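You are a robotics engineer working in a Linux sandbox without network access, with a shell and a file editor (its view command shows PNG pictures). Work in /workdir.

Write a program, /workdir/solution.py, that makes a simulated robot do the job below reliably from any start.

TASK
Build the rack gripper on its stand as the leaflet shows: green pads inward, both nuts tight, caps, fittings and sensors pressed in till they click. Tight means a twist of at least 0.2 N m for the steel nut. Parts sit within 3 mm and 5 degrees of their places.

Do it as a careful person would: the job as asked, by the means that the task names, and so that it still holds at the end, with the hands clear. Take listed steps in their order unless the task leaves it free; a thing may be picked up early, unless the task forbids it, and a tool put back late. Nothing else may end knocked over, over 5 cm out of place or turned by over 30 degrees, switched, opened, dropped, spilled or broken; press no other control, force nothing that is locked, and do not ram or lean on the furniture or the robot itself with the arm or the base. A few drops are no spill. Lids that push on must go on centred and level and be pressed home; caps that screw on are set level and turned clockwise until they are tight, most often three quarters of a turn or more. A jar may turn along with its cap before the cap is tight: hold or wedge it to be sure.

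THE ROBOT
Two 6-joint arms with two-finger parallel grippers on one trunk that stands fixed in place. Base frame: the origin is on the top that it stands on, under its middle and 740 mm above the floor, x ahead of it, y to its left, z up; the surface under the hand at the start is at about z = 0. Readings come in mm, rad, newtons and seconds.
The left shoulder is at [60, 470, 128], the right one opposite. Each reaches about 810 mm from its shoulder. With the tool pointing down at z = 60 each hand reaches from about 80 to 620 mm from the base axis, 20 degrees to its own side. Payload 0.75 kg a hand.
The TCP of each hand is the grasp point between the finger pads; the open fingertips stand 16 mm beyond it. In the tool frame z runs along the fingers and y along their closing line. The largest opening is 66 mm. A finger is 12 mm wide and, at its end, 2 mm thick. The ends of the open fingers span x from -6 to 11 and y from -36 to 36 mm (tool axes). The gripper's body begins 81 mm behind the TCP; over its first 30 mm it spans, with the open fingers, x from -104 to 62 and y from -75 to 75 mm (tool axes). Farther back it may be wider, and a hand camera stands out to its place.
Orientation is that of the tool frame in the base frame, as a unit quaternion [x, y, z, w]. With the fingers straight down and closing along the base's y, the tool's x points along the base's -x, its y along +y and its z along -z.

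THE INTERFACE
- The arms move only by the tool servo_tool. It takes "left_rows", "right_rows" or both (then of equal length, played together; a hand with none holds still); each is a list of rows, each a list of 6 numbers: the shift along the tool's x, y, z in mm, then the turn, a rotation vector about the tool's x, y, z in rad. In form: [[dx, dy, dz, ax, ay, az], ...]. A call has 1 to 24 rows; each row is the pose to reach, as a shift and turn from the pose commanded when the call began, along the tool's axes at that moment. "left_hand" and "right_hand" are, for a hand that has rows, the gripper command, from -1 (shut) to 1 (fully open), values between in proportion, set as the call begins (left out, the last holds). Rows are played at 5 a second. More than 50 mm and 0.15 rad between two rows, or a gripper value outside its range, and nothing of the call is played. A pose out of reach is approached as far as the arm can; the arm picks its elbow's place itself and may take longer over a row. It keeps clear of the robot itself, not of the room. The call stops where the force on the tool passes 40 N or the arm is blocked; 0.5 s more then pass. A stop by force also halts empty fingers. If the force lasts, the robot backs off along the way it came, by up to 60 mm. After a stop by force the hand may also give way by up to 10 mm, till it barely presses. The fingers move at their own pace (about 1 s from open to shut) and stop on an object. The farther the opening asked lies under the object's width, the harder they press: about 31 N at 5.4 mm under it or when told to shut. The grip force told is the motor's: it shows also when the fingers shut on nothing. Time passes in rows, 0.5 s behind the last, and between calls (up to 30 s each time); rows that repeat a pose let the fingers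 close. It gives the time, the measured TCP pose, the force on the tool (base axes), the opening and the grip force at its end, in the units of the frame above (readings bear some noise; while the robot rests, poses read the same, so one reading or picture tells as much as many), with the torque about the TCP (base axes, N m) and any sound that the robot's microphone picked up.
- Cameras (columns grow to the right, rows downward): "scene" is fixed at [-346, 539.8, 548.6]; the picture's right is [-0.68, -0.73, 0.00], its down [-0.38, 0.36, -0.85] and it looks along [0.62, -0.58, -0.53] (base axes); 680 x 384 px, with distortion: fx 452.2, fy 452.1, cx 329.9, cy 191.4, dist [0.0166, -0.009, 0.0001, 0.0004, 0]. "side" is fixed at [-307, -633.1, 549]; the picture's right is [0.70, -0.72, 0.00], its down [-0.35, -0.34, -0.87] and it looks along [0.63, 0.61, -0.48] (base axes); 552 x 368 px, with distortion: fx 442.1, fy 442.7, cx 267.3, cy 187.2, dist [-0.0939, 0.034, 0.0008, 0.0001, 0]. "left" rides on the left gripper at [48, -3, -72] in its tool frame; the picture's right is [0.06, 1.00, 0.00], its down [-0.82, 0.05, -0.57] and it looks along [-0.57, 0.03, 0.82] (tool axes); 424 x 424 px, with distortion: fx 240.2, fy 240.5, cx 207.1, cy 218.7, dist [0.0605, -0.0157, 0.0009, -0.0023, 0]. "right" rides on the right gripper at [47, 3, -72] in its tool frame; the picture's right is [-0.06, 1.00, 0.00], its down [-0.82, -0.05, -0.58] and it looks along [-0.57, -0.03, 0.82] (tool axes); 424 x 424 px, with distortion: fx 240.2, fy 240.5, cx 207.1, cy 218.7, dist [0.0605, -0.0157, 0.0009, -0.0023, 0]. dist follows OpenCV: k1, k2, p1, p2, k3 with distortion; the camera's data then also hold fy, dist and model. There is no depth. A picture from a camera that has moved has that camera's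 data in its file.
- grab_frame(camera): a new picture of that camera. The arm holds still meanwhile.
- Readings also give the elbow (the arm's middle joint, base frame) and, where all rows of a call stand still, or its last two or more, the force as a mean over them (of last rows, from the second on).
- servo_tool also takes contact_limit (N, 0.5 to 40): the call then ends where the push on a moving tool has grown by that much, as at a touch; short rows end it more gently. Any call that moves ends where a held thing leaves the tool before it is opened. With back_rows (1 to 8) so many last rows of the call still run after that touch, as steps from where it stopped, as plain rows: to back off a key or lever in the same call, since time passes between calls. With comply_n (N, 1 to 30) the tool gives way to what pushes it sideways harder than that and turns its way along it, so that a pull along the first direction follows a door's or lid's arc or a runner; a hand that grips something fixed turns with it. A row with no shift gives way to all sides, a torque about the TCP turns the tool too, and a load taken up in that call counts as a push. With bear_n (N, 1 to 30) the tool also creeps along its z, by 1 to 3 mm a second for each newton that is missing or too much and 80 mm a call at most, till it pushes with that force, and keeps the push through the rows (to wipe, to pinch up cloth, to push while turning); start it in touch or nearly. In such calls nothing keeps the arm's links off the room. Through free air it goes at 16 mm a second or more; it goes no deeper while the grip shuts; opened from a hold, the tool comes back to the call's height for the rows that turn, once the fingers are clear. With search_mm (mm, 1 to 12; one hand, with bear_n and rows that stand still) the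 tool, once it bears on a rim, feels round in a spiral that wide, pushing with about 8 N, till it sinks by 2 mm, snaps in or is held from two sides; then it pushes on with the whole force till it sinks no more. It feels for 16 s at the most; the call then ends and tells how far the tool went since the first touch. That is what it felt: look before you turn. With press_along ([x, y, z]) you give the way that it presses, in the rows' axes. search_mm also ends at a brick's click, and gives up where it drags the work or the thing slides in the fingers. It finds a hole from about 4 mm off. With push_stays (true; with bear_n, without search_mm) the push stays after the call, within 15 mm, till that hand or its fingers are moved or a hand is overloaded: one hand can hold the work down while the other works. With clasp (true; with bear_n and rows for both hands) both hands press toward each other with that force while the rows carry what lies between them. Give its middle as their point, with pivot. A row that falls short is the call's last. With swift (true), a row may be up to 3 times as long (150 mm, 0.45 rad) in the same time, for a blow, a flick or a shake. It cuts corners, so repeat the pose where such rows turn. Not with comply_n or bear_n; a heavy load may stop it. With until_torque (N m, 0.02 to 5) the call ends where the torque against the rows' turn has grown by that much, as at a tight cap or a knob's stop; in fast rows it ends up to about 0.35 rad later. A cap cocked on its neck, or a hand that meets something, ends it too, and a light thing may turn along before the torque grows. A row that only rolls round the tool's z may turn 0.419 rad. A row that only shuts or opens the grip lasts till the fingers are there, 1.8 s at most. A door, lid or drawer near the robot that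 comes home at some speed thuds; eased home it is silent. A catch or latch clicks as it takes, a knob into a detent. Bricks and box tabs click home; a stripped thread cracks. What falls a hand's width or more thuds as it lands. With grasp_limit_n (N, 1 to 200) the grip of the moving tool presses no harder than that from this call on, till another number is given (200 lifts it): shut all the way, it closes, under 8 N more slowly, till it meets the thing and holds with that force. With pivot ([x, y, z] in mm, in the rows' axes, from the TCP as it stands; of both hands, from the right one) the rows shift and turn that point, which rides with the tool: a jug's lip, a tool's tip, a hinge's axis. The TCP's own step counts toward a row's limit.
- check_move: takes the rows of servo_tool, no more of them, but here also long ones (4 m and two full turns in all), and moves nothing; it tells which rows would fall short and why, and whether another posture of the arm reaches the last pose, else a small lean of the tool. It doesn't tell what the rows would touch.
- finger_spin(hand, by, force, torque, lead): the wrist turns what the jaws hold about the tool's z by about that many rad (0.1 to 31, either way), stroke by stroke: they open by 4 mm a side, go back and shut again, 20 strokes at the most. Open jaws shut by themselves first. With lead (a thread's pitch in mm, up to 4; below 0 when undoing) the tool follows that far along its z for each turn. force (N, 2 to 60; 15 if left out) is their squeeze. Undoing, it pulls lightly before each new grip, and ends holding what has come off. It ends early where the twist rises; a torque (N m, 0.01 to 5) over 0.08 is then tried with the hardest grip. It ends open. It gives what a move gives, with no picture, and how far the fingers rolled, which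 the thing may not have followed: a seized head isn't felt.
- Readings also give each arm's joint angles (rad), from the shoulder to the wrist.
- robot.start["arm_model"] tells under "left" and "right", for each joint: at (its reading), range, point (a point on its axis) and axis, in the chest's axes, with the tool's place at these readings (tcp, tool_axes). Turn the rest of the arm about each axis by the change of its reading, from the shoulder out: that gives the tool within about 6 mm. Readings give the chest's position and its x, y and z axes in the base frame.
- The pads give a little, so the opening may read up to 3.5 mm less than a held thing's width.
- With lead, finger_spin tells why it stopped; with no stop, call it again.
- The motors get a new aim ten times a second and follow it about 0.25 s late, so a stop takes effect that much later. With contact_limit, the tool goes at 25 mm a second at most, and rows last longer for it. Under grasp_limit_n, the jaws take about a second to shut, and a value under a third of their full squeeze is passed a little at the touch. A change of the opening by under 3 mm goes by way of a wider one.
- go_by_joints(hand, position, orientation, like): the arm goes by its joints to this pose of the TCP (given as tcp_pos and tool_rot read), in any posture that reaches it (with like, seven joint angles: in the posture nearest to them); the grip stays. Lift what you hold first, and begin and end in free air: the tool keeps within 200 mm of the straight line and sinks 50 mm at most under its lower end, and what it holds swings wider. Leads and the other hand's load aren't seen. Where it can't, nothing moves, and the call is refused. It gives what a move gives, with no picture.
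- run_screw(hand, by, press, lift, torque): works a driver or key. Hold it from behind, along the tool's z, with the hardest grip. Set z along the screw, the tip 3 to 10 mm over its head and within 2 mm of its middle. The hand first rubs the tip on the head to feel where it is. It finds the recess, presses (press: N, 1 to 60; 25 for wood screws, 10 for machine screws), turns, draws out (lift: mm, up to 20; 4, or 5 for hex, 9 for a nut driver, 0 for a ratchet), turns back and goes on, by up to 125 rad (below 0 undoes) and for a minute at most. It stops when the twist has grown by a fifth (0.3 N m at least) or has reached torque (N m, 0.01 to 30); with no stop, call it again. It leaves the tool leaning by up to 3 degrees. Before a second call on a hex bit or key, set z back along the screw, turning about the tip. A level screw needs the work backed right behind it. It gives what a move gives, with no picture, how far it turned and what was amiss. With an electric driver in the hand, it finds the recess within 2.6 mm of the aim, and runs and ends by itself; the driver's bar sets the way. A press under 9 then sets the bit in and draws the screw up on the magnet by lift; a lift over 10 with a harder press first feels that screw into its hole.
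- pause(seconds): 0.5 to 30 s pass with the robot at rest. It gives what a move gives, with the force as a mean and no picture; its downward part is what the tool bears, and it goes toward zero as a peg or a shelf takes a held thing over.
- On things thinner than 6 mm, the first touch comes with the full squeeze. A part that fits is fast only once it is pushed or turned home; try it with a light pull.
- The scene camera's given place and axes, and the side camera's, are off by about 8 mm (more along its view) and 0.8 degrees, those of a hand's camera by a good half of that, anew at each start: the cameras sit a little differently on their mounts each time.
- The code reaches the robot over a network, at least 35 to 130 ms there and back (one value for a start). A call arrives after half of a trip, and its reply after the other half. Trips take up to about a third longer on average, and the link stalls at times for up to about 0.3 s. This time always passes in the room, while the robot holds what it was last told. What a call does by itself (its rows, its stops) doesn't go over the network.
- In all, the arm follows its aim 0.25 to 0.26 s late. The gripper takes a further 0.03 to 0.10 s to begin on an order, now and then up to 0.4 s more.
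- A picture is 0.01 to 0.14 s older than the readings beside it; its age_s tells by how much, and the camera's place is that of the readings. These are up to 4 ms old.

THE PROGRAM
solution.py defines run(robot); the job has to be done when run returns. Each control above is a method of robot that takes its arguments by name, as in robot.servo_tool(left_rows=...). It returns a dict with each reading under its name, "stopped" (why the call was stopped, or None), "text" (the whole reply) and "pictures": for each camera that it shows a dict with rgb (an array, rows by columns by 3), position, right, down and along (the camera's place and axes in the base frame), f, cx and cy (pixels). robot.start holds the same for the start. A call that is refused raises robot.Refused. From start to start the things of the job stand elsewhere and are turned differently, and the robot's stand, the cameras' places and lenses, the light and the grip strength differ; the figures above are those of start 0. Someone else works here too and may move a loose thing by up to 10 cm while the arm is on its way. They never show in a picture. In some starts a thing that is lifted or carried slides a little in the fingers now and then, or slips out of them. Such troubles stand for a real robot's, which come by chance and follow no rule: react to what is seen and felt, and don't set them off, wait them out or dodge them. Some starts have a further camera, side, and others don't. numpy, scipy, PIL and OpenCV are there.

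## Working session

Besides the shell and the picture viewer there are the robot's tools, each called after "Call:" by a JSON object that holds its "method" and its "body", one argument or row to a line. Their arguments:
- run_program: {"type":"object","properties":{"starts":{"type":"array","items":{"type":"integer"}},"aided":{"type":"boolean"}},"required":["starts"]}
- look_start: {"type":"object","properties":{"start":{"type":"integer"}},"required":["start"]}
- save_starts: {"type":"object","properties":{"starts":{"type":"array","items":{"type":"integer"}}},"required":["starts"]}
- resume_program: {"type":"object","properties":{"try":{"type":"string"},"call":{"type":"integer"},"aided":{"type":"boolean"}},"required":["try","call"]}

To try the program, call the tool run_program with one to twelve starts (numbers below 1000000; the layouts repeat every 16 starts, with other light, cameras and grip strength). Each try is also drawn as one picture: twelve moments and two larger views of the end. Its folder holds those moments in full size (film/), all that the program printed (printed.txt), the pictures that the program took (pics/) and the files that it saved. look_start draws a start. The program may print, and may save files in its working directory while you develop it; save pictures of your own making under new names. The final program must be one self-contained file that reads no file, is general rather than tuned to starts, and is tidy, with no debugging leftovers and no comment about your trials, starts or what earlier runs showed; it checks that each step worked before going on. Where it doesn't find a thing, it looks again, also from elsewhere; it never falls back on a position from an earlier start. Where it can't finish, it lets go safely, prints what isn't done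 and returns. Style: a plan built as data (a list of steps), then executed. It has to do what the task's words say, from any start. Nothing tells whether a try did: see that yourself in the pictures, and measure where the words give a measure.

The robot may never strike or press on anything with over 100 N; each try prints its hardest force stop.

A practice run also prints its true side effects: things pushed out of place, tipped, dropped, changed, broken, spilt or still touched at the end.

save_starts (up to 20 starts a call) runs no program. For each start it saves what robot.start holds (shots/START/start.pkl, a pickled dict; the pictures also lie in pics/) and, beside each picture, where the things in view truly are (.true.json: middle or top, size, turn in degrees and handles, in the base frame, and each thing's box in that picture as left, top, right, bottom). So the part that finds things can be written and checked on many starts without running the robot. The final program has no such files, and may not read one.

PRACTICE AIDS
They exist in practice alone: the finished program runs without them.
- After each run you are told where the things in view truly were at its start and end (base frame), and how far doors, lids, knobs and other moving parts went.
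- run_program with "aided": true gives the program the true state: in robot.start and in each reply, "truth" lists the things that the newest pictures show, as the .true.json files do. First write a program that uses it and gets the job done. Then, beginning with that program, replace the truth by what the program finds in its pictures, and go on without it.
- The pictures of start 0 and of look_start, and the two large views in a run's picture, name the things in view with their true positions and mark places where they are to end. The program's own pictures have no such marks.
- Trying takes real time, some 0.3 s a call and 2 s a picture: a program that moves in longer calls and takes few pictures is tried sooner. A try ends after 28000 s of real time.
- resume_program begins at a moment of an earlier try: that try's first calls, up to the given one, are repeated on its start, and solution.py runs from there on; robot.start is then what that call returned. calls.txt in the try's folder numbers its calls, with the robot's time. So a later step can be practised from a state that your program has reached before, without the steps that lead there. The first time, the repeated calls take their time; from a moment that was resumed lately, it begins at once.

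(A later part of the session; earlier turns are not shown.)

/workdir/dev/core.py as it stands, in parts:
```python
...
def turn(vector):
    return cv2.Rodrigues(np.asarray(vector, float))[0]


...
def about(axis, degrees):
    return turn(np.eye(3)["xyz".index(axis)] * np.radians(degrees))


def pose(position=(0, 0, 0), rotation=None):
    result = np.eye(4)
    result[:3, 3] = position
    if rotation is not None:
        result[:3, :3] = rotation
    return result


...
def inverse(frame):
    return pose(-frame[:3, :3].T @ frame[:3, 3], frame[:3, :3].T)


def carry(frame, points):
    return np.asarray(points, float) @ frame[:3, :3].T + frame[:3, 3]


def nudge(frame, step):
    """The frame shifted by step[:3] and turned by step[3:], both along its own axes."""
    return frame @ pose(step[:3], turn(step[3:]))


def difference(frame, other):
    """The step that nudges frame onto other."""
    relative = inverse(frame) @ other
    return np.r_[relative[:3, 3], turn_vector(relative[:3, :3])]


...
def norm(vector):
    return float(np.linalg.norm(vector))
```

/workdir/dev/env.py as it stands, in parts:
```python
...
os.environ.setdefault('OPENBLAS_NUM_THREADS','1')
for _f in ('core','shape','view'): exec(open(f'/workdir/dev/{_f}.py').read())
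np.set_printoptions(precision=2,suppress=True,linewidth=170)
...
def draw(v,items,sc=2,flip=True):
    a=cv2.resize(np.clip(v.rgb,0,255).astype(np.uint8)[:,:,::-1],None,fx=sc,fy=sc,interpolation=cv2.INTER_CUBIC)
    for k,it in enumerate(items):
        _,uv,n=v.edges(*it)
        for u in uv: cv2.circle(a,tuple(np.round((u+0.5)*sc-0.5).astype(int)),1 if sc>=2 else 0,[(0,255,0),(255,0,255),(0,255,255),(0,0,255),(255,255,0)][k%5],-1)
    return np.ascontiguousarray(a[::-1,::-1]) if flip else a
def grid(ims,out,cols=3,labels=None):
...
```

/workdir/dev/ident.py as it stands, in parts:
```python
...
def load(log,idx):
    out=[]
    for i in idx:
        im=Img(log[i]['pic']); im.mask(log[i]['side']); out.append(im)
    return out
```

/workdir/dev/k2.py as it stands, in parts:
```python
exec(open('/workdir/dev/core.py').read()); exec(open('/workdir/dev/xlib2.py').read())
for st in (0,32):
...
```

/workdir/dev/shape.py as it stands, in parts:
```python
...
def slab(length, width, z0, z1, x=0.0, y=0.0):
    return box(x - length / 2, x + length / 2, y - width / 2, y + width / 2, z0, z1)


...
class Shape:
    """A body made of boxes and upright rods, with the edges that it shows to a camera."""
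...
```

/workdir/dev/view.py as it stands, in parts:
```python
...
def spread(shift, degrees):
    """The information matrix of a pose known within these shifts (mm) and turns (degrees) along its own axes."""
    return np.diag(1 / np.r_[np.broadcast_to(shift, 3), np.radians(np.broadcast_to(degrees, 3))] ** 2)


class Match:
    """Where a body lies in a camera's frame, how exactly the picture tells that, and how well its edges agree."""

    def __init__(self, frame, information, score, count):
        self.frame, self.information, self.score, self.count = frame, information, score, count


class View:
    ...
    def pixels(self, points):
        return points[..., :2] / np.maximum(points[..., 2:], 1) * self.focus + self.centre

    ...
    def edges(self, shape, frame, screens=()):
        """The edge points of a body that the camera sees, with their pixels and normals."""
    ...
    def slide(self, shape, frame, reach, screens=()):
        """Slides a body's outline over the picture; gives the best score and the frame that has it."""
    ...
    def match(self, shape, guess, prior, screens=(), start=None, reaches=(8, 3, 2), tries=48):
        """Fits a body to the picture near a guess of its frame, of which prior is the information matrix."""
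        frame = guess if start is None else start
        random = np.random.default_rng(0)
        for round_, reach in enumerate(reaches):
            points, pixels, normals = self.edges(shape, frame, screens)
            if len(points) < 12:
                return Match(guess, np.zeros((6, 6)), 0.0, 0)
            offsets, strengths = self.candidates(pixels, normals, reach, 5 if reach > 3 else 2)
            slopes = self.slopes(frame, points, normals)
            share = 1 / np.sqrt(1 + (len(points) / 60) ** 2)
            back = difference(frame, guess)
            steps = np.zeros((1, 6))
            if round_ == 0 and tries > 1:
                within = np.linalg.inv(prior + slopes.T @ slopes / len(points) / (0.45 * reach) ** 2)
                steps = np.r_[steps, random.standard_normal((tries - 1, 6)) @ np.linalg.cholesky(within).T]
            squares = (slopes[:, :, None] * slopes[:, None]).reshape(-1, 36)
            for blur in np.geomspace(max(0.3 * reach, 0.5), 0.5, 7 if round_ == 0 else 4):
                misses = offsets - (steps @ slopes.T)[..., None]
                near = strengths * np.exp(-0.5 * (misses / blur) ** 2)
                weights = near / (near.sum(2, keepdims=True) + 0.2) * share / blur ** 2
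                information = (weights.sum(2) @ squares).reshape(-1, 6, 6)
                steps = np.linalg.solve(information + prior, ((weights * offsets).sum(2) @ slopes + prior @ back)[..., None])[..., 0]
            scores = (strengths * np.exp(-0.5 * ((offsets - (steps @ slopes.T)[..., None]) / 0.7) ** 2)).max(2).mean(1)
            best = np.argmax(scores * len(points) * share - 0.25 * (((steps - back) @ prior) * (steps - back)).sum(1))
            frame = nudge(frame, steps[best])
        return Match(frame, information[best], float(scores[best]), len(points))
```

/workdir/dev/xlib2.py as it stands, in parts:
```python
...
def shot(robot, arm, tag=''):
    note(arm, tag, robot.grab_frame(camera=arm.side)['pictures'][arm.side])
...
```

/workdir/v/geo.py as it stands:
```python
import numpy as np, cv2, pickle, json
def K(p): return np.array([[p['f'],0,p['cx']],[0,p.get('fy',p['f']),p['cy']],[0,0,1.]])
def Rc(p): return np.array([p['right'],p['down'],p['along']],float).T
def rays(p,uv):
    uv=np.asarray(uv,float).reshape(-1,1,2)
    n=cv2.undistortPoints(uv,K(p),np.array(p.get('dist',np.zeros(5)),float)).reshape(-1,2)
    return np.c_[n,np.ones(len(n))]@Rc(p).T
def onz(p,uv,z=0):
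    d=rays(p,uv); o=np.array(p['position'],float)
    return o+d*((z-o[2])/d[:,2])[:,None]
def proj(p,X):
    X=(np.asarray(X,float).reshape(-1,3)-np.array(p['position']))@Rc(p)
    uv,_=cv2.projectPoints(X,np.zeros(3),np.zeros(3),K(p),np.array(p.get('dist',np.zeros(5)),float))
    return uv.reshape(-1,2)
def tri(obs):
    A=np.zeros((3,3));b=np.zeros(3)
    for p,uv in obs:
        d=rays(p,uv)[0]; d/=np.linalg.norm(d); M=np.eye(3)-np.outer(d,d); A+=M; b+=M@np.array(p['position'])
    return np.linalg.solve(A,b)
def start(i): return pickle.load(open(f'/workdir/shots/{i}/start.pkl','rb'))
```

View /workdir/v/a.png

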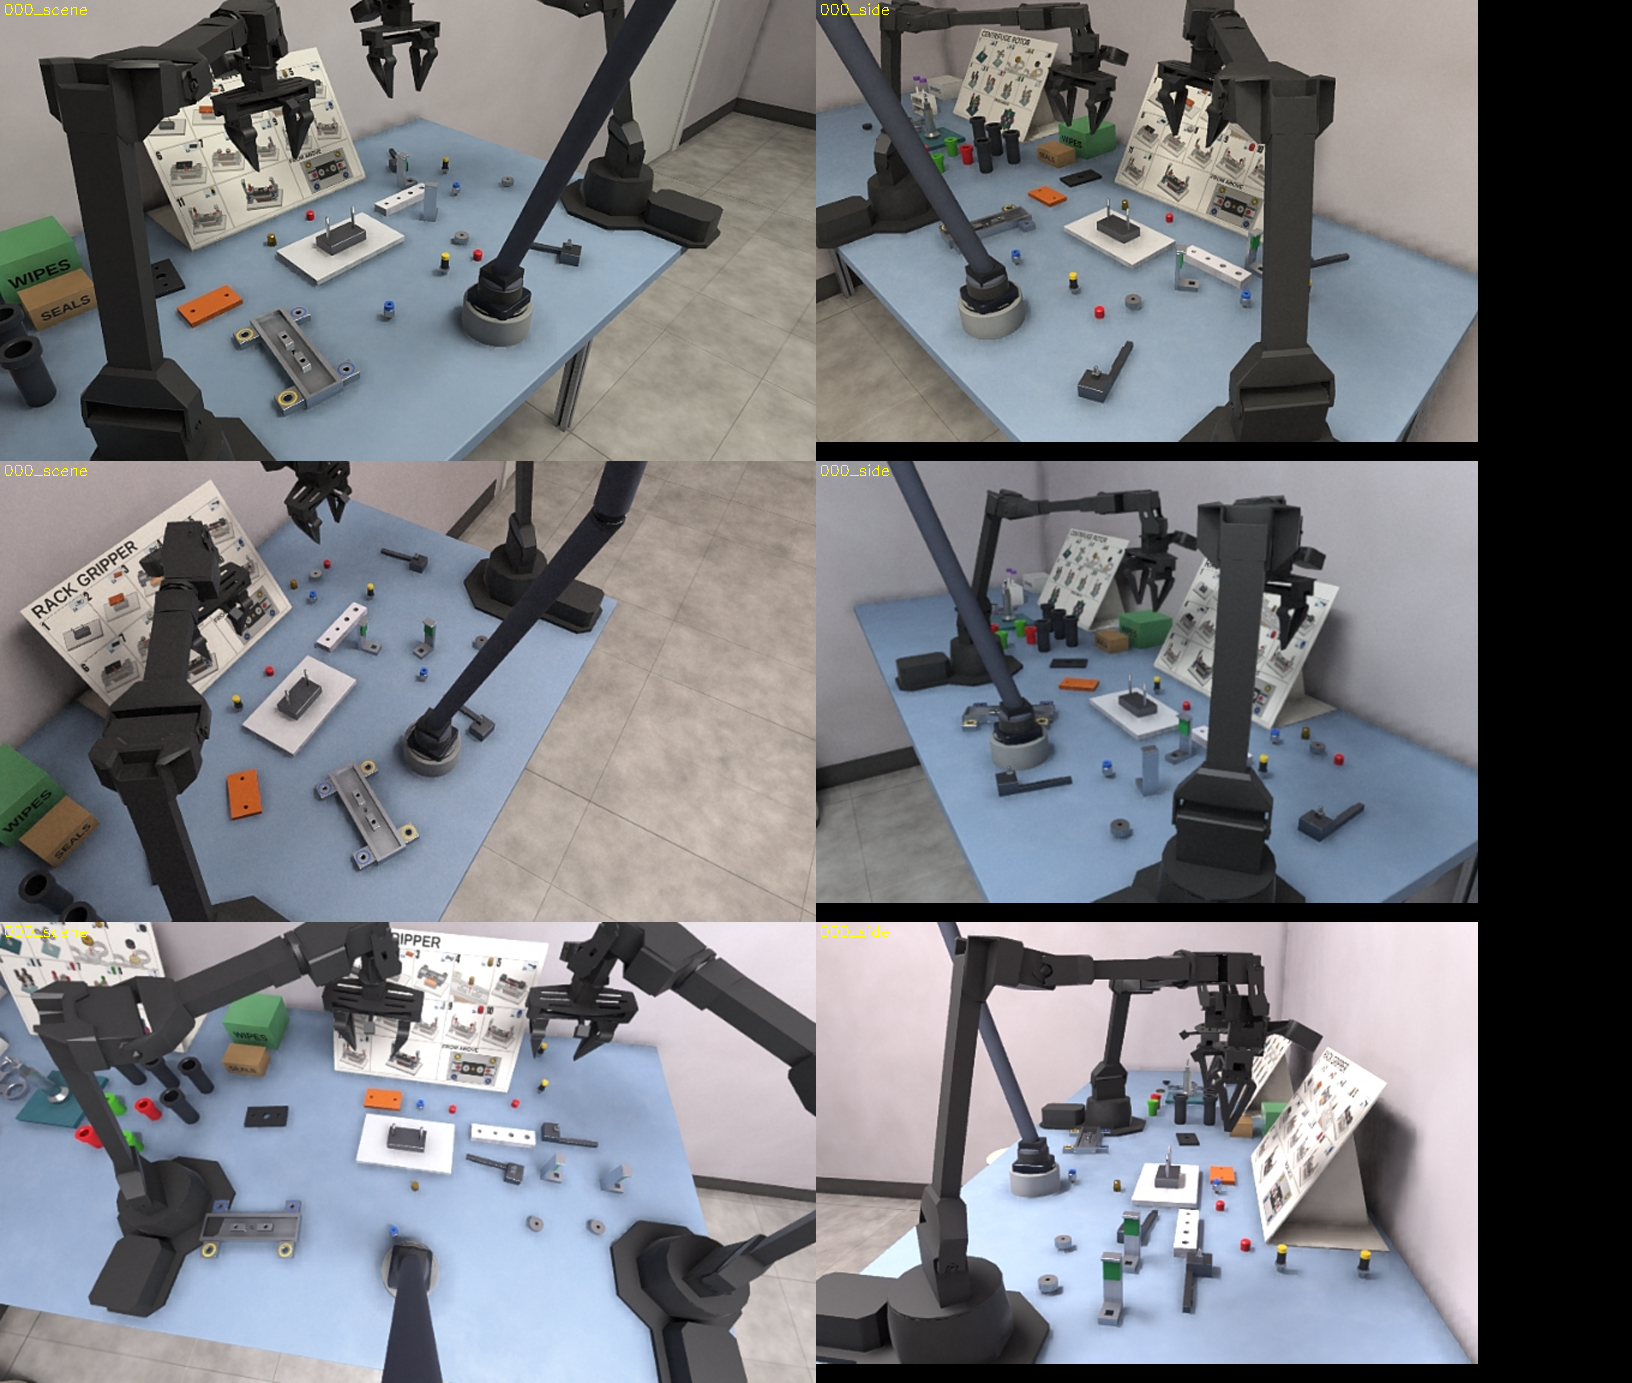

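```bash
cd /workdir; cat > dev/o2.py <<'E'
import sys; sys.path.insert(0,'/workdir/v')
from geo import *
np.set_printoptions(precision=0,suppress=True)
def P(x,y,col,row): return ((x-816*col+.5)/1.2-.5,(y-461*row+.5)/1.2-.5)
def ony(p,uv,y):
    d=rays(p,uv)[0]; o=np.array(p['position']); return o+d*(y-o[1])/d[1]
s0=start(0)['pictures']; s6=start(6)['pictures']; s10=start(10)['pictures']
print('mast',[ony(s0['scene'],P(*q,0,0),0) for q in[(512,255),(580,130),(660,5)]],[ony(s0['side'],P(*q,1,0),0) for q in[(978,255),(900,130),(830,10)]],[ony(s10['scene'],P(*q,0,1),0) for q in[(445,705),(607,520),(622,465)]])
print('base',[ony(s6['side'],P(*q,1,2),0) for q in[(1010,1180),(1060,1180),(1010,1165),(1016,1152),(1052,1150),(1025,1138),(1012,1128),(1034,1120),(975,1010),(995,1005)]])
for nm,p,col,row,qs in [('6 scene',s6['scene'],0,2,[(334,1069),(512,1091)]),('6 side',s6['side'],1,2,[(1265,1244),(1388,1249),(1252,1160)]),('0 scene',s0['scene'],0,0,[(192,249),(368,174)]),('10 scene',s10['scene'],0,1,[(292,606)])]:
    print(nm,onz(p,[P(*q,col,row) for q in qs]).tolist().__repr__()[:0],onz(p,[P(*q,col,row) for q in qs]))
print('top right 6',tri([(s6['scene'],P(549,943,0,2)),(s6['side'],P(1387,1083,1,2))]))
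print('top right 0',ony(s0['scene'],P(316,47,0,0),-176))
print('top 10',tri([(s10['scene'],P(211,480,0,1)),(s10['side'],P(1339,587,1,1))]))
print('stand 6',onz(s6['scene'],[P(*q,0,2) for q in[(364,1114),(455,1121),(452,1170),(356,1161)]],10))
print('holder 6',onz(s6['scene'],[P(*q,0,2) for q in[(472,1124),(535,1131),(536,1143),(472,1135)]],18))
print('arm base 6',onz(s6['scene'],[P(*q,0,2) for q in[(612,1250),(620,1222),(655,1221),(615,1285),(650,1325)]],20))
E
python3 dev/o2.py
```

```text
mast [array([ -1.,   0., 125.]), array([-66.,   0., 326.]), array([-120.,    0.,  462.])] [array([  2.,   0., 130.]), array([-73.,   0., 343.]), array([-120.,    0.,  488.])] [array([ -7.,   0., 120.]), array([-153.,    0.,  550.]), array([-150.,    0.,  608.])]
base [array([-52.,  -0.,  17.]), array([53.,  0., 23.]), array([-49.,   0.,  50.]), array([-34.,   0.,  78.]), array([40., -0., 85.]), array([-14.,   0., 107.]), array([-39.,   0., 127.]), array([  7.,   0., 144.]), array([-95.,   0., 351.]), array([-55.,   0., 359.])]
6 scene  [[ 476.  246.    0.]
 [ 468. -191.    0.]]
6 side  [[ 436. -166.    0.]
 [ 630. -160.    0.]
 [ 445.  240.    0.]]
0 scene  [[ 509.  251.    0.]
 [ 529. -185.    0.]]
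10 scene  [[ 436. -125.   -0.]]
top right 6 [ 585. -179.  272.]
top right 0 [ 685. -176.  260.]
top 10 [ 607. -142.  252.]
stand 6 [[345. 145.  10.]
 [355. -60.  10.]
 [232. -61.  10.]
 [225. 139.  10.]]
holder 6 [[ 347.  -97.   18.]
 [ 347. -232.   18.]
 [ 317. -232.   18.]
 [ 318.  -98.   18.]]
arm base 6 [[ 108. -353.   20.]
 [ 163. -376.   20.]
 [ 174. -440.   20.]
 [  48. -348.   20.]
 [  -7. -393.   20.]]
```

```bash
cd /workdir; cat > dev/arm.py <<'E'


# ---------------------------------------------------------------- arms

DOWN = np.diag([-1.0, 1.0, -1.0])
JOINT_LOW = np.array([-2.9, -1.7, 0.2, -2.8, 0.3, -2.95])
JOINT_HIGH = np.array([2.9, 1.17, 2.95, 2.8, 2.12, 2.95])
FRICTION_LAG = np.array([3.0, 13.0, 6.5, 5.0, 4.5, 5.0]) * 1e-3
FULL_OPENING = 66.0
HAND_LENGTH = 199.8


class Trouble(Exception):
    """A step did not work."""


def tool_down(yaw=0.0, lean=0.0):
    """The tool's rotation with its camera looking toward yaw and its fingers leaning that way."""
    return about("z", yaw) @ about("y", -lean) @ DOWN


class Arm:
    """One arm: its joints as read and as commanded, and the corrections that give its true pose."""

    def __init__(self, robot, side):
        self.robot, self.side = robot, side
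        self.shoulder = np.array([60.0, 470.0 if side == "left" else -470.0, 128.0])
        self.base, self.offsets = pose(self.shoulder), np.zeros(6)
        self.read(robot.start)
        self.aim = self.joints.copy()
        self.given_mount = inverse(self.read_pose(self.joints)) @ camera_frame(robot.start["pictures"][side])
        self.mount = self.given_mount.copy()
        self.load = None

    @staticmethod
    def links(q):
        """The frames of the upper arm, the forearm, the wrist and the tool, from the shoulder."""
        upper = pose(rotation=turn([0, 0, q[0]]) @ turn([0, q[1], 0]))
        fore = upper @ pose((60, 0, 300), turn([0, q[2], 0]))
        wrist = fore @ pose((0, 0, 300), turn([0, 0, q[3]]) @ turn([0, q[4], 0]))
        return upper, fore, wrist, wrist @ pose((0, 0, HAND_LENGTH), turn([0, 0, q[5]]))

    @staticmethod
    def joints_for(frame):
        """The joint angles for a tool frame given from the shoulder; the arm is straight if it is too far."""
        wrist = frame[:3, 3] - HAND_LENGTH * frame[:3, 2]
        far, upper = norm(wrist), np.hypot(60, 300)
        azimuth, slope = np.arctan2(wrist[1], wrist[0]), np.arctan2(np.hypot(*wrist[:2]), wrist[2])
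        raised = slope - np.arccos(np.clip((upper ** 2 + far ** 2 - 300 ** 2) / (2 * upper * far), -1, 1)) - np.arctan2(60, 300)
        fore = slope + np.arccos(np.clip((300 ** 2 + far ** 2 - upper ** 2) / (600 * far), -1, 1))
        rest = (turn([0, 0, azimuth]) @ turn([0, fore, 0])).T @ frame[:3, :3]
        return np.array([azimuth, raised, fore - raised, np.arctan2(rest[1, 2], rest[0, 2]),
                         np.arccos(np.clip(rest[2, 2], -1, 1)), np.arctan2(rest[2, 1], -rest[2, 0])])

    def read_pose(self, q):
        return pose(self.shoulder) @ self.links(q)[3]

    def read_joints(self, frame):
        return self.joints_for(pose(-self.shoulder) @ frame)

    def tool(self, q=None):
        return self.base @ self.links((self.joints if q is None else q) + self.offsets)[3]

    def solve(self, frame):
        return self.joints_for(inverse(self.base) @ frame) - self.offsets

    def reaches(self, frame, least_bend=0.42):
        q = self.solve(frame)
        return bool((q > JOINT_LOW).all() and (q < JOINT_HIGH).all() and q[2] + self.offsets[2] > least_bend)

    def twists(self, q):
        """How each joint moves the tool, as columns of shift at the origin and turn."""
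        upper, fore, wrist, tool = (self.base @ link for link in self.links(q + self.offsets))
        axes = np.array([self.base[:3, 2], upper[:3, 1], fore[:3, 1], fore[:3, 2], wrist[:3, 1], tool[:3, 2]])
        points = np.array([link[:3, 3] for link in (upper, upper, fore, fore, wrist, tool)])
        return np.c_[np.cross(points, axes), axes].T

    def read(self, reply):
        value = lambda name: reply[f"{self.side}_{name}"]
        self.joints = self.read_joints(pose(value("tcp_pos"), Rotation.from_quat(value("tool_rot")).as_matrix()))
        self.force, self.torque = np.array(value("ft_force")), np.array(value("ft_torque"))
        self.opening, self.reply = value("grip_width"), reply

    def play(self, rows, opening=None, **options):
        """Plays rows of joint angles; tells whether all of them were reached."""
        if opening is not None:
            options[self.side + "_hand"] = float(np.clip(2 * opening / FULL_OPENING - 1, -1, 1))
        for first in range(0, len(rows), 24):
            part, origin = rows[first:first + 24], self.read_pose(self.aim)
            options[self.side + "_rows"] = [difference(origin, self.read_pose(q)).tolist() for q in part]
            self.read(self.robot.servo_tool(**options))
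            self.aim = np.array(part[-1])
            if self.reply["stopped"] or "out of reach" in self.reply["text"]:
                self.aim = self.joints.copy()
                return False
        return True

    def rows(self, corners, stride=46.0):
        """Rows from the commanded joints through these ones, as long as the arm allows."""
        path = [self.aim]
        for corner in corners:
            path += list(np.linspace(path[-1], corner, 9)[1:])
        frames = [self.read_pose(q) for q in path]
        steps = np.array([difference(a, b) for a, b in zip(frames, frames[1:])])
        lengths = np.maximum(np.linalg.norm(steps[:, :3], axis=1) / stride, np.linalg.norm(steps[:, 3:], axis=1) / 0.14)
        along = np.r_[0, np.cumsum(lengths + 1e-9)]
        marks = np.linspace(0, along[-1], int(np.ceil(along[-1])) + 1)[1:]
        return list(np.array([np.interp(marks, along, column) for column in np.array(path).T]).T)

    def leading(self, goal, least=0.002):
        """The command that brings the joints to the goal against their friction."""
        way = goal - self.joints
        return np.where(np.abs(way) > least, goal + np.sign(way) * FRICTION_LAG, self.aim)

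    def grip(self, opening, **options):
        self.play([self.aim], opening, **options)

    def picture(self):
        """A new picture from the hand, and the joint angles at which it was taken."""
        picture = self.robot.grab_frame(camera=self.side)["pictures"][self.side]
        self.joints = self.read_joints(camera_frame(picture) @ inverse(self.given_mount))
        return picture
E
python3 - <<'E'
s=open('/workdir/dev/core.py').read()
s+='''

def adjoint(frame):
    """Turns a nudge along the frame's axes into the same motion as shift at the origin and turn."""
    rotation, result = frame[:3, :3], np.zeros((6, 6))
    result[:3, :3] = result[3:, 3:] = rotation
    result[:3, 3:] = np.cross(frame[:3, 3], rotation.T).T
    return result


def camera_frame(picture):
    left, _, right = np.linalg.svd(np.array([picture["right"], picture["down"], picture["along"]], float).T)
    return pose(picture["position"], left @ right)
'''
open('/workdir/dev/core.py','w').write(s)
s=open('/workdir/dev/view.py').read()
s=s.replace('''    def __init__(self, frame, information, score, count):
        self.frame, self.information, self.score, self.count = frame, information, score, count
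''','''    def __init__(self, frame, information, pull, score, count):
        self.frame, self.information, self.pull, self.score, self.count = frame, information, pull, score, count
''')
s=s.replace("return Match(guess, np.zeros((6, 6)), 0.0, 0)","return Match(guess, np.zeros((6, 6)), np.zeros(6), 0.0, 0)")
s=s.replace("return Match(frame, information[best], float(scores[best]), len(points))","return Match(frame, information[best], prior @ (steps[best] - back), float(scores[best]), len(points))")
open('/workdir/dev/view.py','w').write(s)
E
cat > dev/parts.py <<'E'


# ---------------------------------------------------------------- the parts

BOTH = (-1, 1)


class Kind:
    """A kind of part: its shape, how often it repeats in a full turn (0 if round), and where it is gripped."""

    def __init__(self, name, solids, marks, repeats, pinch, width, step=2.0):
        self.name, self.repeats, self.pinch, self.width = name, repeats, np.array(pinch, float), width
        self.shape, self.coarse = Shape(solids, marks, step), Shape(solids, marks, 2.5 * step)


STAND = Shape([slab(200, 120, 0, 10), slab(80, 46, 10, 30)] + [rod(6, 30, 75, 28 * k) for k in BOTH], step=4)
PLATE = Kind("wrist plate", [slab(84, 50, 0, 10)], [rod(7.2, 0, 10, 28 * k) for k in BOTH], 2, (0, 0, 6.5), 50, 2.5)
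COVER = Kind("cover", [slab(92, 52, 0, 8)], [rod(7.3, 0, 8, 28 * k) for k in BOTH] + [rod(16, 0, 8)], 2, (0, 0, 6.5), 52, 2.5)
HOUSING = Kind("housing",
               [slab(180, 52, 0, 6), rod(5, 6, 15)]
               + [s for k in BOTH for s in (box(-90, 90, *sorted((19.1 * k, 26 * k)), 6, 18), slab(4, 38.2, 6, 18, 88 * k),
                                            slab(28.5, 12, 6, 18, 25.75 * k))]
               + [slab(28, 29, 0, 12.5, 70 * i, 40.5 * j) for i in BOTH for j in BOTH],
               [rod(7.4, 0, 18, 28 * k) for k in BOTH]
               + [rod(d, 0, 12.5, 70 * i, 42 * j) for i in BOTH for j in BOTH for d in (23, 18.3, 11 if j > 0 else 8)],
               1, (0, 0, 11), 52, 3.0)
JAW = Kind("jaw", [box(26.5, 58.5, -18.5, 18.5, 0, 21.5), box(-58.5, 26.5, 8.5, 18.5, 0, 9.5),
                   slab(10, 10, 21.5, 30.5, 36.5), rod(6, 30.5, 39.5, 36.5)], [], 1, (33, 0, 18.5), 37)
FINGER = Kind("finger", [box(-20.5, 20.5, -12, 12, 0, 10), box(14, 20.5, -12, 12, 10, 75.5), box(3.5, 20.5, -12, 12, 75.5, 79),
                         box(9.7, 14, -11.4, 11.4, 45.7, 75.5)], [slab(10.6, 10.6, 0, 10, -8.5)], 1, (-7, 0, 6.5), 24)
PINION = Kind("pinion", [rod(13.6, 0, 10.5), rod(13, 10.5, 21)], [], 0, (0, 0, 16.5), 13, 1.5)
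NUT = Kind("nut", [rod(14, 0, 3), rod(27, 3, 16)], [rod(6.7, 0, 16)], 0, (0, 0, 8.5), 27)
CAP = Kind("cap", [rod(16, 0, 14.5)], [rod(13, 0, 16)], 0, (0, 0, 9), 16, 1.5)
FITTING = Kind("fitting", [rod(6, 0, 8.3), rod(17, 8.3, 20.7), rod(15, 20.7, 28)], [rod(6, 0, 28)], 0, (0, 0, 16), 17, 1.5)
SENSOR = Kind("sensor", [rod(9.5, 0, 10.5), rod(17, 10.5, 14.5), rod(12.2, 14.5, 40)], [rod(12.2, 0, 33.6)], 0, (0, 0, 25), 12.2, 1.5)
E
cat > dev/calib.py <<'E'


# ---------------------------------------------------------------- calibration

FINGER_CORNERS = np.array([[8.7, 0, 15.8], [-0.75, -0.1, 15.7], [8.7, 2.5, 15.8], [-0.75, 2.5, 15.7], [-17.3, 7.3, -55.3],
                           [-23.7, 6.6, -51.5], [22.9, 18.3, -39.8], [20.4, 5.6, -39.5], [28.1, 5, -48.7], [21.5, 6.2, -60.5]])
FINGER_EDGES = (([11.24, 0.03, 16.13], [-1.69, -0.12, 15.81], 0.25, 0.85, 6),
                ([1.05, -0.7, 22.5], [-17.92, 4.56, -29.82], 0.15, 0.95, 22),
                ([-0.78, 2.68, -9.8], [-19.04, 7.77, -60.17], 0.1, 0.9, 12),
                ([9.84, 4.56, 9.7], [17.76, 22.11, -30.18], 0.05, 0.7, 14))
ARM_DOUBT = np.r_[np.radians([3, 2, 2, 3.5, 3.5, 3.5]), [4] * 3, np.radians([0.6] * 3), [4] * 3, np.radians([0.6] * 3)]
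JOINT_NOISE = np.array([0.8, 0.8, 0.8, 1.2, 1.2, 1.2]) * 1e-3
ON_TABLE = spread((300, 300, 0.2), (0.05, 0.05, 90))


def both_fingers(points, opening):
    return [(points + (0, opening / 2, 0)) * (1, side, 1) for side in BOTH]


class Fingers:
    """The edges of the gripper's fingers, which tell where the camera sits on the hand."""

    def __init__(self, opening):
        points = np.concatenate([np.add(a, np.outer(np.linspace(t0, t1, n), np.subtract(b, a))) for a, b, t0, t1, n in FINGER_EDGES])
        tangents = np.concatenate([[np.subtract(b, a) / norm(np.subtract(b, a))] * n for a, b, _, _, n in FINGER_EDGES])
        self.points, self.tangents = np.concatenate(both_fingers(points, opening)), np.concatenate(both_fingers(tangents, 0))

    def outline(self, eye):
        return self.points, self.tangents

    def hides(self, points, eye):
        return np.zeros(len(points), bool)


class Shot(View):
    """A picture from a hand, with the fingers masked out."""

    def __init__(self, arm, picture):
        super().__init__(picture)
        self.arm, self.joints, self.opening = arm, arm.joints.copy(), arm.opening
        self.mask_fingers()

    def mask_fingers(self):
        hidden = np.zeros(self.free.shape, np.uint8)
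        for corners in both_fingers(FINGER_CORNERS, self.opening):
            cv2.fillConvexPoly(hidden, cv2.convexHull(self.pixels(carry(inverse(self.arm.mount), corners)).round().astype(np.int32)), 1)
        self.free = self.inside & (cv2.dilate(hidden, np.ones((7, 7), np.uint8)) == 0)
        self._responses = None

    @property
    def camera(self):
        return self.arm.tool(self.joints) @ self.arm.mount


class Landmark:
    """A body at rest, whose frame is estimated together with the errors of the arms."""

    def __init__(self, frame, prior=ON_TABLE):
        self.frame, self.guess, self.prior = frame, frame, prior


class Calibration:
    """Least squares over all sightings, for the joint offsets, bases and camera mounts of the arms and for the landmarks."""

    def __init__(self, arms):
        self.arms, self.landmarks, self.sightings, self.mount_sightings = list(arms), [], [], []
        self.covariance = np.diag(np.tile(ARM_DOUBT, len(self.arms)) ** 2)

    def columns(self, owner):
        if owner in self.arms:
            return 18 * self.arms.index(owner) + np.arange(18)
        return 18 * len(self.arms) + 6 * self.landmarks.index(owner) + np.arange(6)

    @staticmethod
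    def slopes(arm, joints, frame):
        """The frame of a body in the camera, and how it changes with the arm's errors and with the body's own frame."""
        camera = arm.tool(joints) @ arm.mount
        moves = np.c_[arm.twists(joints), adjoint(arm.base), adjoint(camera)]
        return inverse(camera) @ frame, np.c_[-adjoint(inverse(frame)) @ moves, np.eye(6)]

    def expect(self, shot, landmark):
        """The frame in which a picture should show a landmark, and the covariance of that."""
        seen, slopes = self.slopes(shot.arm, shot.joints, landmark.frame)
        noise = slopes[:, :6] * JOINT_NOISE ** 2 @ slopes[:, :6].T
        if landmark in self.landmarks:
            columns = np.r_[self.columns(shot.arm), self.columns(landmark)]
            return seen, slopes @ self.covariance[np.ix_(columns, columns)] @ slopes.T + noise
        columns = self.columns(shot.arm)
        return seen, slopes[:, :18] @ self.covariance[np.ix_(columns, columns)] @ slopes[:, :18].T + noise + np.linalg.inv(landmark.prior)

    def add(self, shot, landmark, match):
        if landmark not in self.landmarks:
            self.landmarks.append(landmark)
        joints = self.slopes(shot.arm, shot.joints, landmark.frame)[1][:, :6]
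        noise = joints * JOINT_NOISE ** 2 @ joints.T + np.linalg.inv(spread(0.2, 0.05))
        blur = np.linalg.inv(np.eye(6) + match.information @ noise)
        self.sightings.append((shot.arm, shot.joints, landmark, match.frame, blur @ match.information, blur @ match.pull))

    def add_fingers(self, shot):
        arm, shape = shot.arm, Fingers(shot.opening)
        shot.free, shot._responses = shot.inside, None
        guess = inverse(arm.mount)
        match = shot.match(shape, guess, spread(4, 0.8), start=shot.slide(shape, guess, 22)[1], reaches=(16, 8, 3, 2), tries=200)
        if match.score > 0.45:
            self.mount_sightings.append((arm, match))
            self.solve()
        shot.mask_fingers()
        return match.score

    def solve(self, rounds=1):
        size = 18 * len(self.arms) + 6 * len(self.landmarks)
        for _ in range(rounds):
            information, gradient = np.zeros((size, size)), np.zeros(size)

            def include(columns, slopes, weights, miss, pull=0.0):
                information[np.ix_(columns, columns)] += slopes.T @ weights @ slopes
                gradient[columns] += slopes.T @ (pull - weights @ miss)

            for arm in self.arms:
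                miss = np.r_[arm.offsets, difference(pose(arm.shoulder), arm.base), difference(arm.given_mount, arm.mount)]
                include(self.columns(arm), np.eye(18), np.diag(ARM_DOUBT ** -2.0), miss)
            for landmark in self.landmarks:
                include(self.columns(landmark), np.eye(6), landmark.prior, difference(landmark.guess, landmark.frame))
            for arm, match in self.mount_sightings:
                include(self.columns(arm)[12:], -adjoint(arm.mount), match.information, difference(match.frame, inverse(arm.mount)), match.pull)
            for number, (arm, joints, landmark, frame, weights, pull) in enumerate(self.sightings):
                seen, slopes = self.slopes(arm, joints, landmark.frame)
                miss = difference(frame, seen)
                trust = 1 / (1 + miss @ weights @ miss / 25) if number < self.settled else 1.0
                include(np.r_[self.columns(arm), self.columns(landmark)], slopes, trust * weights, miss, trust * pull)
            self.covariance, self.settled = np.linalg.inv(information), len(self.sightings)
            step = self.covariance @ gradient
            for arm in self.arms:
                own = step[self.columns(arm)]
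                arm.offsets, arm.base, arm.mount = arm.offsets + own[:6], nudge(arm.base, own[6:12]), nudge(arm.mount, own[12:])
            for landmark in self.landmarks:
                landmark.frame = nudge(landmark.frame, step[self.columns(landmark)])
E
sed -i 's/self.arms, self.landmarks, self.sightings, self.mount_sightings = list(arms), \[\], \[\], \[\]/&\n        self.settled = 0/' dev/calib.py
sed -i "s/for _f in ('core','shape','view')/for _f in ('core','shape','view','parts','arm','calib')/" dev/env.py
cat > dev/t1.py <<'E'
exec(open('/workdir/dev/env.py').read())
class R: pass
ims=[]
for st in range(16):
    R.start=pickle.load(open(f'/workdir/shots/{st}/start.pkl','rb')); arms=[Arm(R,s) for s in('left','right')]; cal=Calibration(arms)
    for a in arms:
        t=time.time(); sh=Shot(a,R.start['pictures'][a.side]); sc=cal.add_fingers(sh); d=difference(a.given_mount,a.mount); c=cal.columns(a)[12:]
        print(st,a.side,round(sc,2),d[:3],np.degrees(d[3:]),np.sqrt(np.diag(cal.covariance)[c])*[1,1,1,57,57,57],round(time.time()-t,2))
        if st<4:
            im=draw(sh,[],1,False); im[~sh.free]//=2; im[~sh.free,2]+=40; ims.append(im[::-1,::-1])
grid(ims,'v/a.png',4)
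E
python3 dev/t1.py
```

```text
0 left 0.75 [ 0.53 -1.88 -2.91] [0.14 0.67 0.16] [0.26 0.24 0.15 0.16 0.15 0.06] 0.16
0 right 0.76 [0.78 2.43 4.88] [-0.03 -0.44 -0.48] [0.23 0.22 0.13 0.14 0.13 0.05] 0.14
1 left 0.74 [0.15 0.54 5.88] [ 0.1   0.2  -0.04] [0.25 0.23 0.13 0.16 0.14 0.06] 0.13
1 right 0.76 [-1.66 -0.29 -3.95] [-0.24 -0.53 -0.07] [0.28 0.26 0.15 0.18 0.16 0.06] 0.13
2 left 0.77 [-1.11 -3.45  3.74] [ 0.07 -0.24  0.35] [0.26 0.23 0.13 0.16 0.15 0.06] 0.15
2 right 0.8 [ 1.82  0.97 -1.04] [-0.26 -0.48 -0.13] [0.24 0.23 0.15 0.15 0.14 0.06] 0.13
3 left 0.72 [-1.38 -3.43  0.55] [-0.08  0.45 -0.01] [0.28 0.25 0.14 0.17 0.16 0.06] 0.14
3 right 0.79 [-0.05  3.51  0.39] [ 0.58 -0.    0.42] [0.23 0.22 0.14 0.14 0.13 0.05] 0.14
4 left 0.72 [ 3.85 -3.95 -6.55] [-0.04  0.22 -0.04] [0.27 0.25 0.16 0.17 0.16 0.07] 0.14
4 right 0.75 [-3.24  0.84  4.04] [ 0.45 -0.18  0.23] [0.28 0.25 0.13 0.17 0.16 0.06] 0.14
5 left 0.7 [-2.16  0.22  6.14] [-0.    0.35  0.14] [0.26 0.25 0.13 0.16 0.15 0.06] 0.13
5 right 0.54 [-4.09  8.13 -1.56] [-0.2   1.71 -0.4 ] [0.23 0.29 0.22 0.17 0.15 0.07] 0.14
6 left 0.81 [ 1.3  -3.91  1.56] [ 0.11  0.33 -0.16] [0.29 0.26 0.14 0.18 0.17 0.06] 0.15
6 right 0.78 [ 2.93  1.86 -2.32] [0.08 0.09 0.03] [0.24 0.23 0.15 0.15 0.14 0.06] 0.16
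7 left 0.77 [-2.9  -2.77  6.27] [-0.08  0.04  0.3 ] [0.29 0.25 0.13 0.17 0.16 0.06] 0.15
7 right 0.83 [-0.05  3.42 -3.57] [-0.52 -0.57 -0.12] [0.22 0.22 0.15 0.14 0.13 0.06] 0.13
8 left 0.74 [-0.01  0.12  6.13] [-0.15  0.16  0.04] [0.28 0.25 0.13 0.17 0.16 0.06] 0.14
8 right 0.74 [2.86 4.97 1.11] [ 0.25 -0.1  -0.08] [0.22 0.22 0.14 0.14 0.13 0.06] 0.14
9 left 0.83 [ 1.25  1.33 -4.83] [0.28 0.58 0.26] [0.24 0.23 0.15 0.16 0.14 0.06] 0.14
9 right 0.83 [0.18 0.92 4.25] [ 0.03 -0.34 -0.46] [0.25 0.23 0.13 0.16 0.15 0.06] 0.15
10 left 0.78 [-3.4  -3.6  -2.81] [-0.11 -0.07  0.02] [0.25 0.24 0.14 0.16 0.15 0.06] 0.13
10 right 0.53 [-4.04  7.83  0.72] [ 0.2   1.61 -0.52] [0.24 0.29 0.22 0.17 0.16 0.07] 0.15
11 left 0.78 [-1.98  1.33  1.3 ] [-0.25  0.21 -0.26] [0.24 0.22 0.14 0.15 0.14 0.06] 0.15
11 right 0.82 [-4.04 -1.3  -6.61] [-0.21 -0.   -0.08] [0.25 0.24 0.15 0.16 0.14 0.07] 0.13
12 left 0.8 [-2.58 -5.75  8.41] [-0.46  0.47  0.08] [0.36 0.29 0.12 0.2  0.2  0.06] 0.14
12 right 0.78 [-1.37 -2.72  8.24] [ 0.4   0.13 -0.54] [0.28 0.25 0.12 0.17 0.16 0.06] 0.16
13 left 0.74 [ 1.42 -1.18  4.68] [-0.27  0.08 -0.08] [0.26 0.24 0.13 0.16 0.15 0.06] 0.25
13 right 0.75 [-4.9  -2.29 -4.59] [-0.09 -0.04 -0.1 ] [0.27 0.26 0.15 0.18 0.16 0.07] 0.14
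14 left 0.76 [1.3  0.58 0.87] [-0.39 -0.03 -0.32] [0.29 0.27 0.14 0.18 0.16 0.06] 0.13
14 right 0.8 [-2.96  0.26 -2.14] [-0.09 -0.59  0.13] [0.25 0.24 0.15 0.16 0.14 0.06] 0.13
15 left 0.68 [-2.9   3.14  1.98] [-0.12  0.05 -0.13] [0.22 0.22 0.15 0.14 0.13 0.06] 0.13
15 right 0.73 [-2.75  4.57  5.22] [-0.64  0.21 -0.2 ] [0.25 0.24 0.14 0.16 0.14 0.05] 0.13
```

View /workdir/v/a.png

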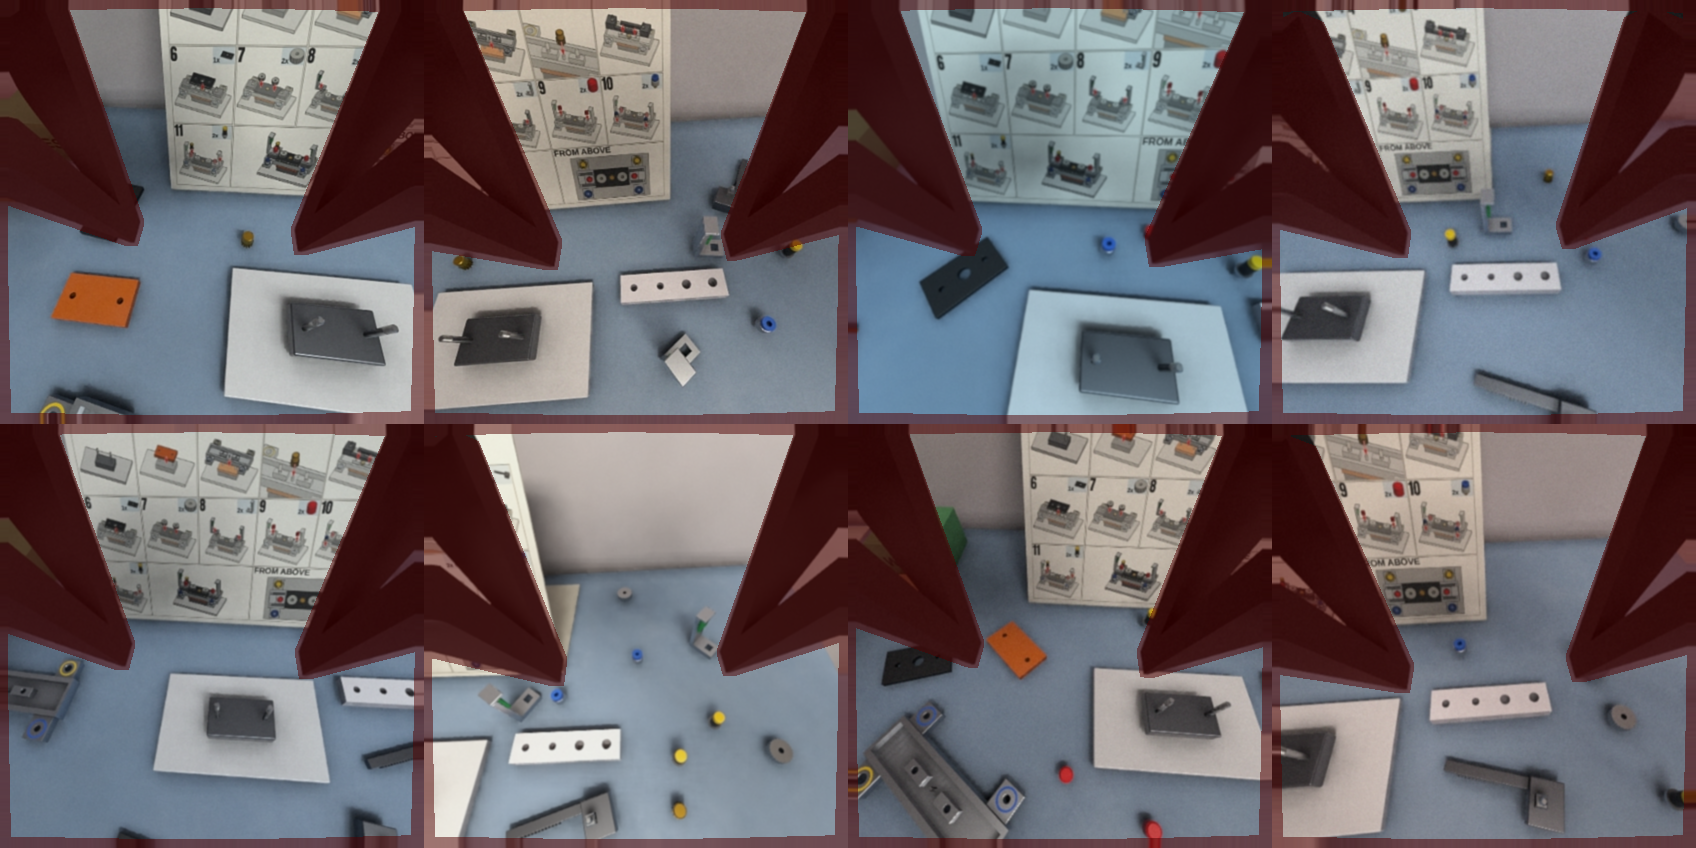

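```bash
cd /workdir; cat >> dev/view.py <<'E'

    def locate(self, shape, guess, covariance, screens=(), coarse=None):
        """Fits a body whose frame is known within this covariance, from as many first guesses as that calls for."""
        points, pixels, normals = self.edges(shape, guess, screens)
        prior = np.linalg.inv(covariance)
        if len(points) < 12:
            return self.match(shape, guess, prior, screens)
        slopes = self.slopes(guess, points, normals)
        doubt = lambda rows: np.sqrt((rows @ covariance * rows).sum(1).mean())
        if doubt(slopes) < 3:
            return self.match(shape, guess, prior, screens, reaches=(int(np.clip(3 * doubt(slopes) + 1, 4, 9)), 3, 2))
        unshifted = doubt(slopes - normals @ np.linalg.lstsq(normals, slopes, rcond=None)[0])
        steps = np.random.default_rng(0).standard_normal((int(np.clip(4 * unshifted ** 2, 1, 60)), 6)) @ np.linalg.cholesky(covariance).T
        steps[0] = 0
        reach = int(np.clip(4.5 * doubt(slopes), 8, 60))
        starts = sorted((self.slide(coarse or shape, nudge(guess, step), reach, screens) for step in steps), key=lambda s: -s[0])
        return max((self.match(shape, guess, prior, screens, start, (8, 4, 2, 2)) for _, start in starts[:3]), key=lambda m: m.score)
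E
python3 - <<'E'
s=open('/workdir/dev/calib.py').read()
s=s.replace('''        match = shot.match(shape, guess, spread(4, 0.8), start=shot.slide(shape, guess, 22)[1], reaches=(16, 8, 3, 2), tries=200)
        if match.score > 0.45:''','''        starts = [guess] + [pose(6 * side * way) @ guess for way in np.eye(3) for side in BOTH]
        match = max((shot.match(shape, guess, spread(4, 0.8), (), start, (14, 7, 3, 2), 60) for start in starts), key=lambda m: m.score)
        if match.score > 0.62:''')
open('/workdir/dev/calib.py','w').write(s)
E
python3 dev/t1.py | awk '{print $1,$2,$3,$NF}' | tr '\n' ';'
cat > dev/dbg.py <<'E'


import pickle, time
np.set_printoptions(precision=2, suppress=True, linewidth=170)
LOG = []
def note(tag, arm=None, **kw):
    e = dict(tag=tag, **kw)
    if arm is not None: e.update(side=arm.side, q=arm.joints.copy(), aim=arm.aim.copy(), F=arm.force, M=arm.torque, opening=arm.opening, time=arm.reply['time'], text=arm.reply['text'], truth=arm.reply.get('truth'))
    with open('log.pkl', 'ab') as f: pickle.dump(e, f)
E
cat >> dev/env.py <<'E'
def readlog(path):
    out=[]
    with open(path,'rb') as f:
        while True:
            try: out.append(pickle.load(f))
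            except EOFError: return out
E
cat > dev/x3.py <<'E'
PARK = {"left": pose((230, 420, 290), tool_down(-20)), "right": pose((230, -420, 290), tool_down(20))}
LOOKOUTS = {"left": ((280, 80, 280, 0, 0), (420, 200, 280, 0, 0), (390, 170, 260, -125, 0), (130, 190, 290, -160, 0), (280, 230, 280, -80, 10), (150, 210, 290, 0, 0), (290, 330, 290, 20, 0)),
            "right": ((290, -70, 280, 0, 0), (400, -200, 290, 0, 0), (470, -370, 290, 0, 10), (380, -130, 260, 120, 0), (110, -180, 290, 170, 0), (250, -150, 280, 70, 10), (170, -220, 290, 0, 0), (280, -370, 290, 0, 0))}
def run(robot):
    arms = {s: Arm(robot, s) for s in ('left', 'right')}
    note('start', start=robot.start)
    a = arms['right']; a.play(a.rows([a.solve(PARK['right'])]))
    for side, a in arms.items():
        for x, y, z, yaw, lean in LOOKOUTS[side]:
            T = pose((x, y, z), tool_down(yaw, lean)); q = a.solve(T)
            ok = a.play(a.rows([q]) + [q]); pic = a.picture(); note('survey', a, pic=pic)
            if not ok or not a.reaches(T): print('not ok', side, x, y, q, a.reply['text'][-300:])
        a.play(a.rows([a.solve(PARK[side])]))
    for cam in ('scene', 'side'):
        if cam in robot.start['pictures']: note(cam, pic=robot.grab_frame(camera=cam)['pictures'][cam])
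    print(a.reply['time'])
E
cat > dev/mk.sh <<'E'
#!/bin/sh
cd /workdir/dev; out=/workdir/solution.py; : > $out
for f in "$@"; do cat $f.py >> $out; done; python3 -m py_compile $out && wc -l $out
E
chmod +x dev/mk.sh; dev/mk.sh core shape view parts arm calib dbg x3
```

```text
0 left 0.75 0.2;0 right 0.76 0.14;1 left 0.74 0.14;1 right 0.77 0.13;2 left 0.77 0.14;2 right 0.8 0.14;3 left 0.72 0.14;3 right 0.79 0.14;4 left 0.72 0.13;4 right 0.75 0.15;5 left 0.7 0.21;5 right 0.79 0.13;6 left 0.81 0.14;6 right 0.78 0.2;7 left 0.77 0.16;7 right 0.83 0.13;8 left 0.74 0.14;8 right 0.74 0.23;9 left 0.83 0.19;9 right 0.83 0.14;10 left 0.78 0.21;10 right 0.54 0.17;11 left 0.78 0.14;11 right 0.82 0.13;12 left 0.8 0.13;12 right 0.79 0.13;13 left 0.74 0.13;13 right 0.75 0.14;14 left 0.76 0.14;14 right 0.8 0.15;15 left 0.68 0.14;15 right 0.73 0.15;659 /workdir/solution.py
```

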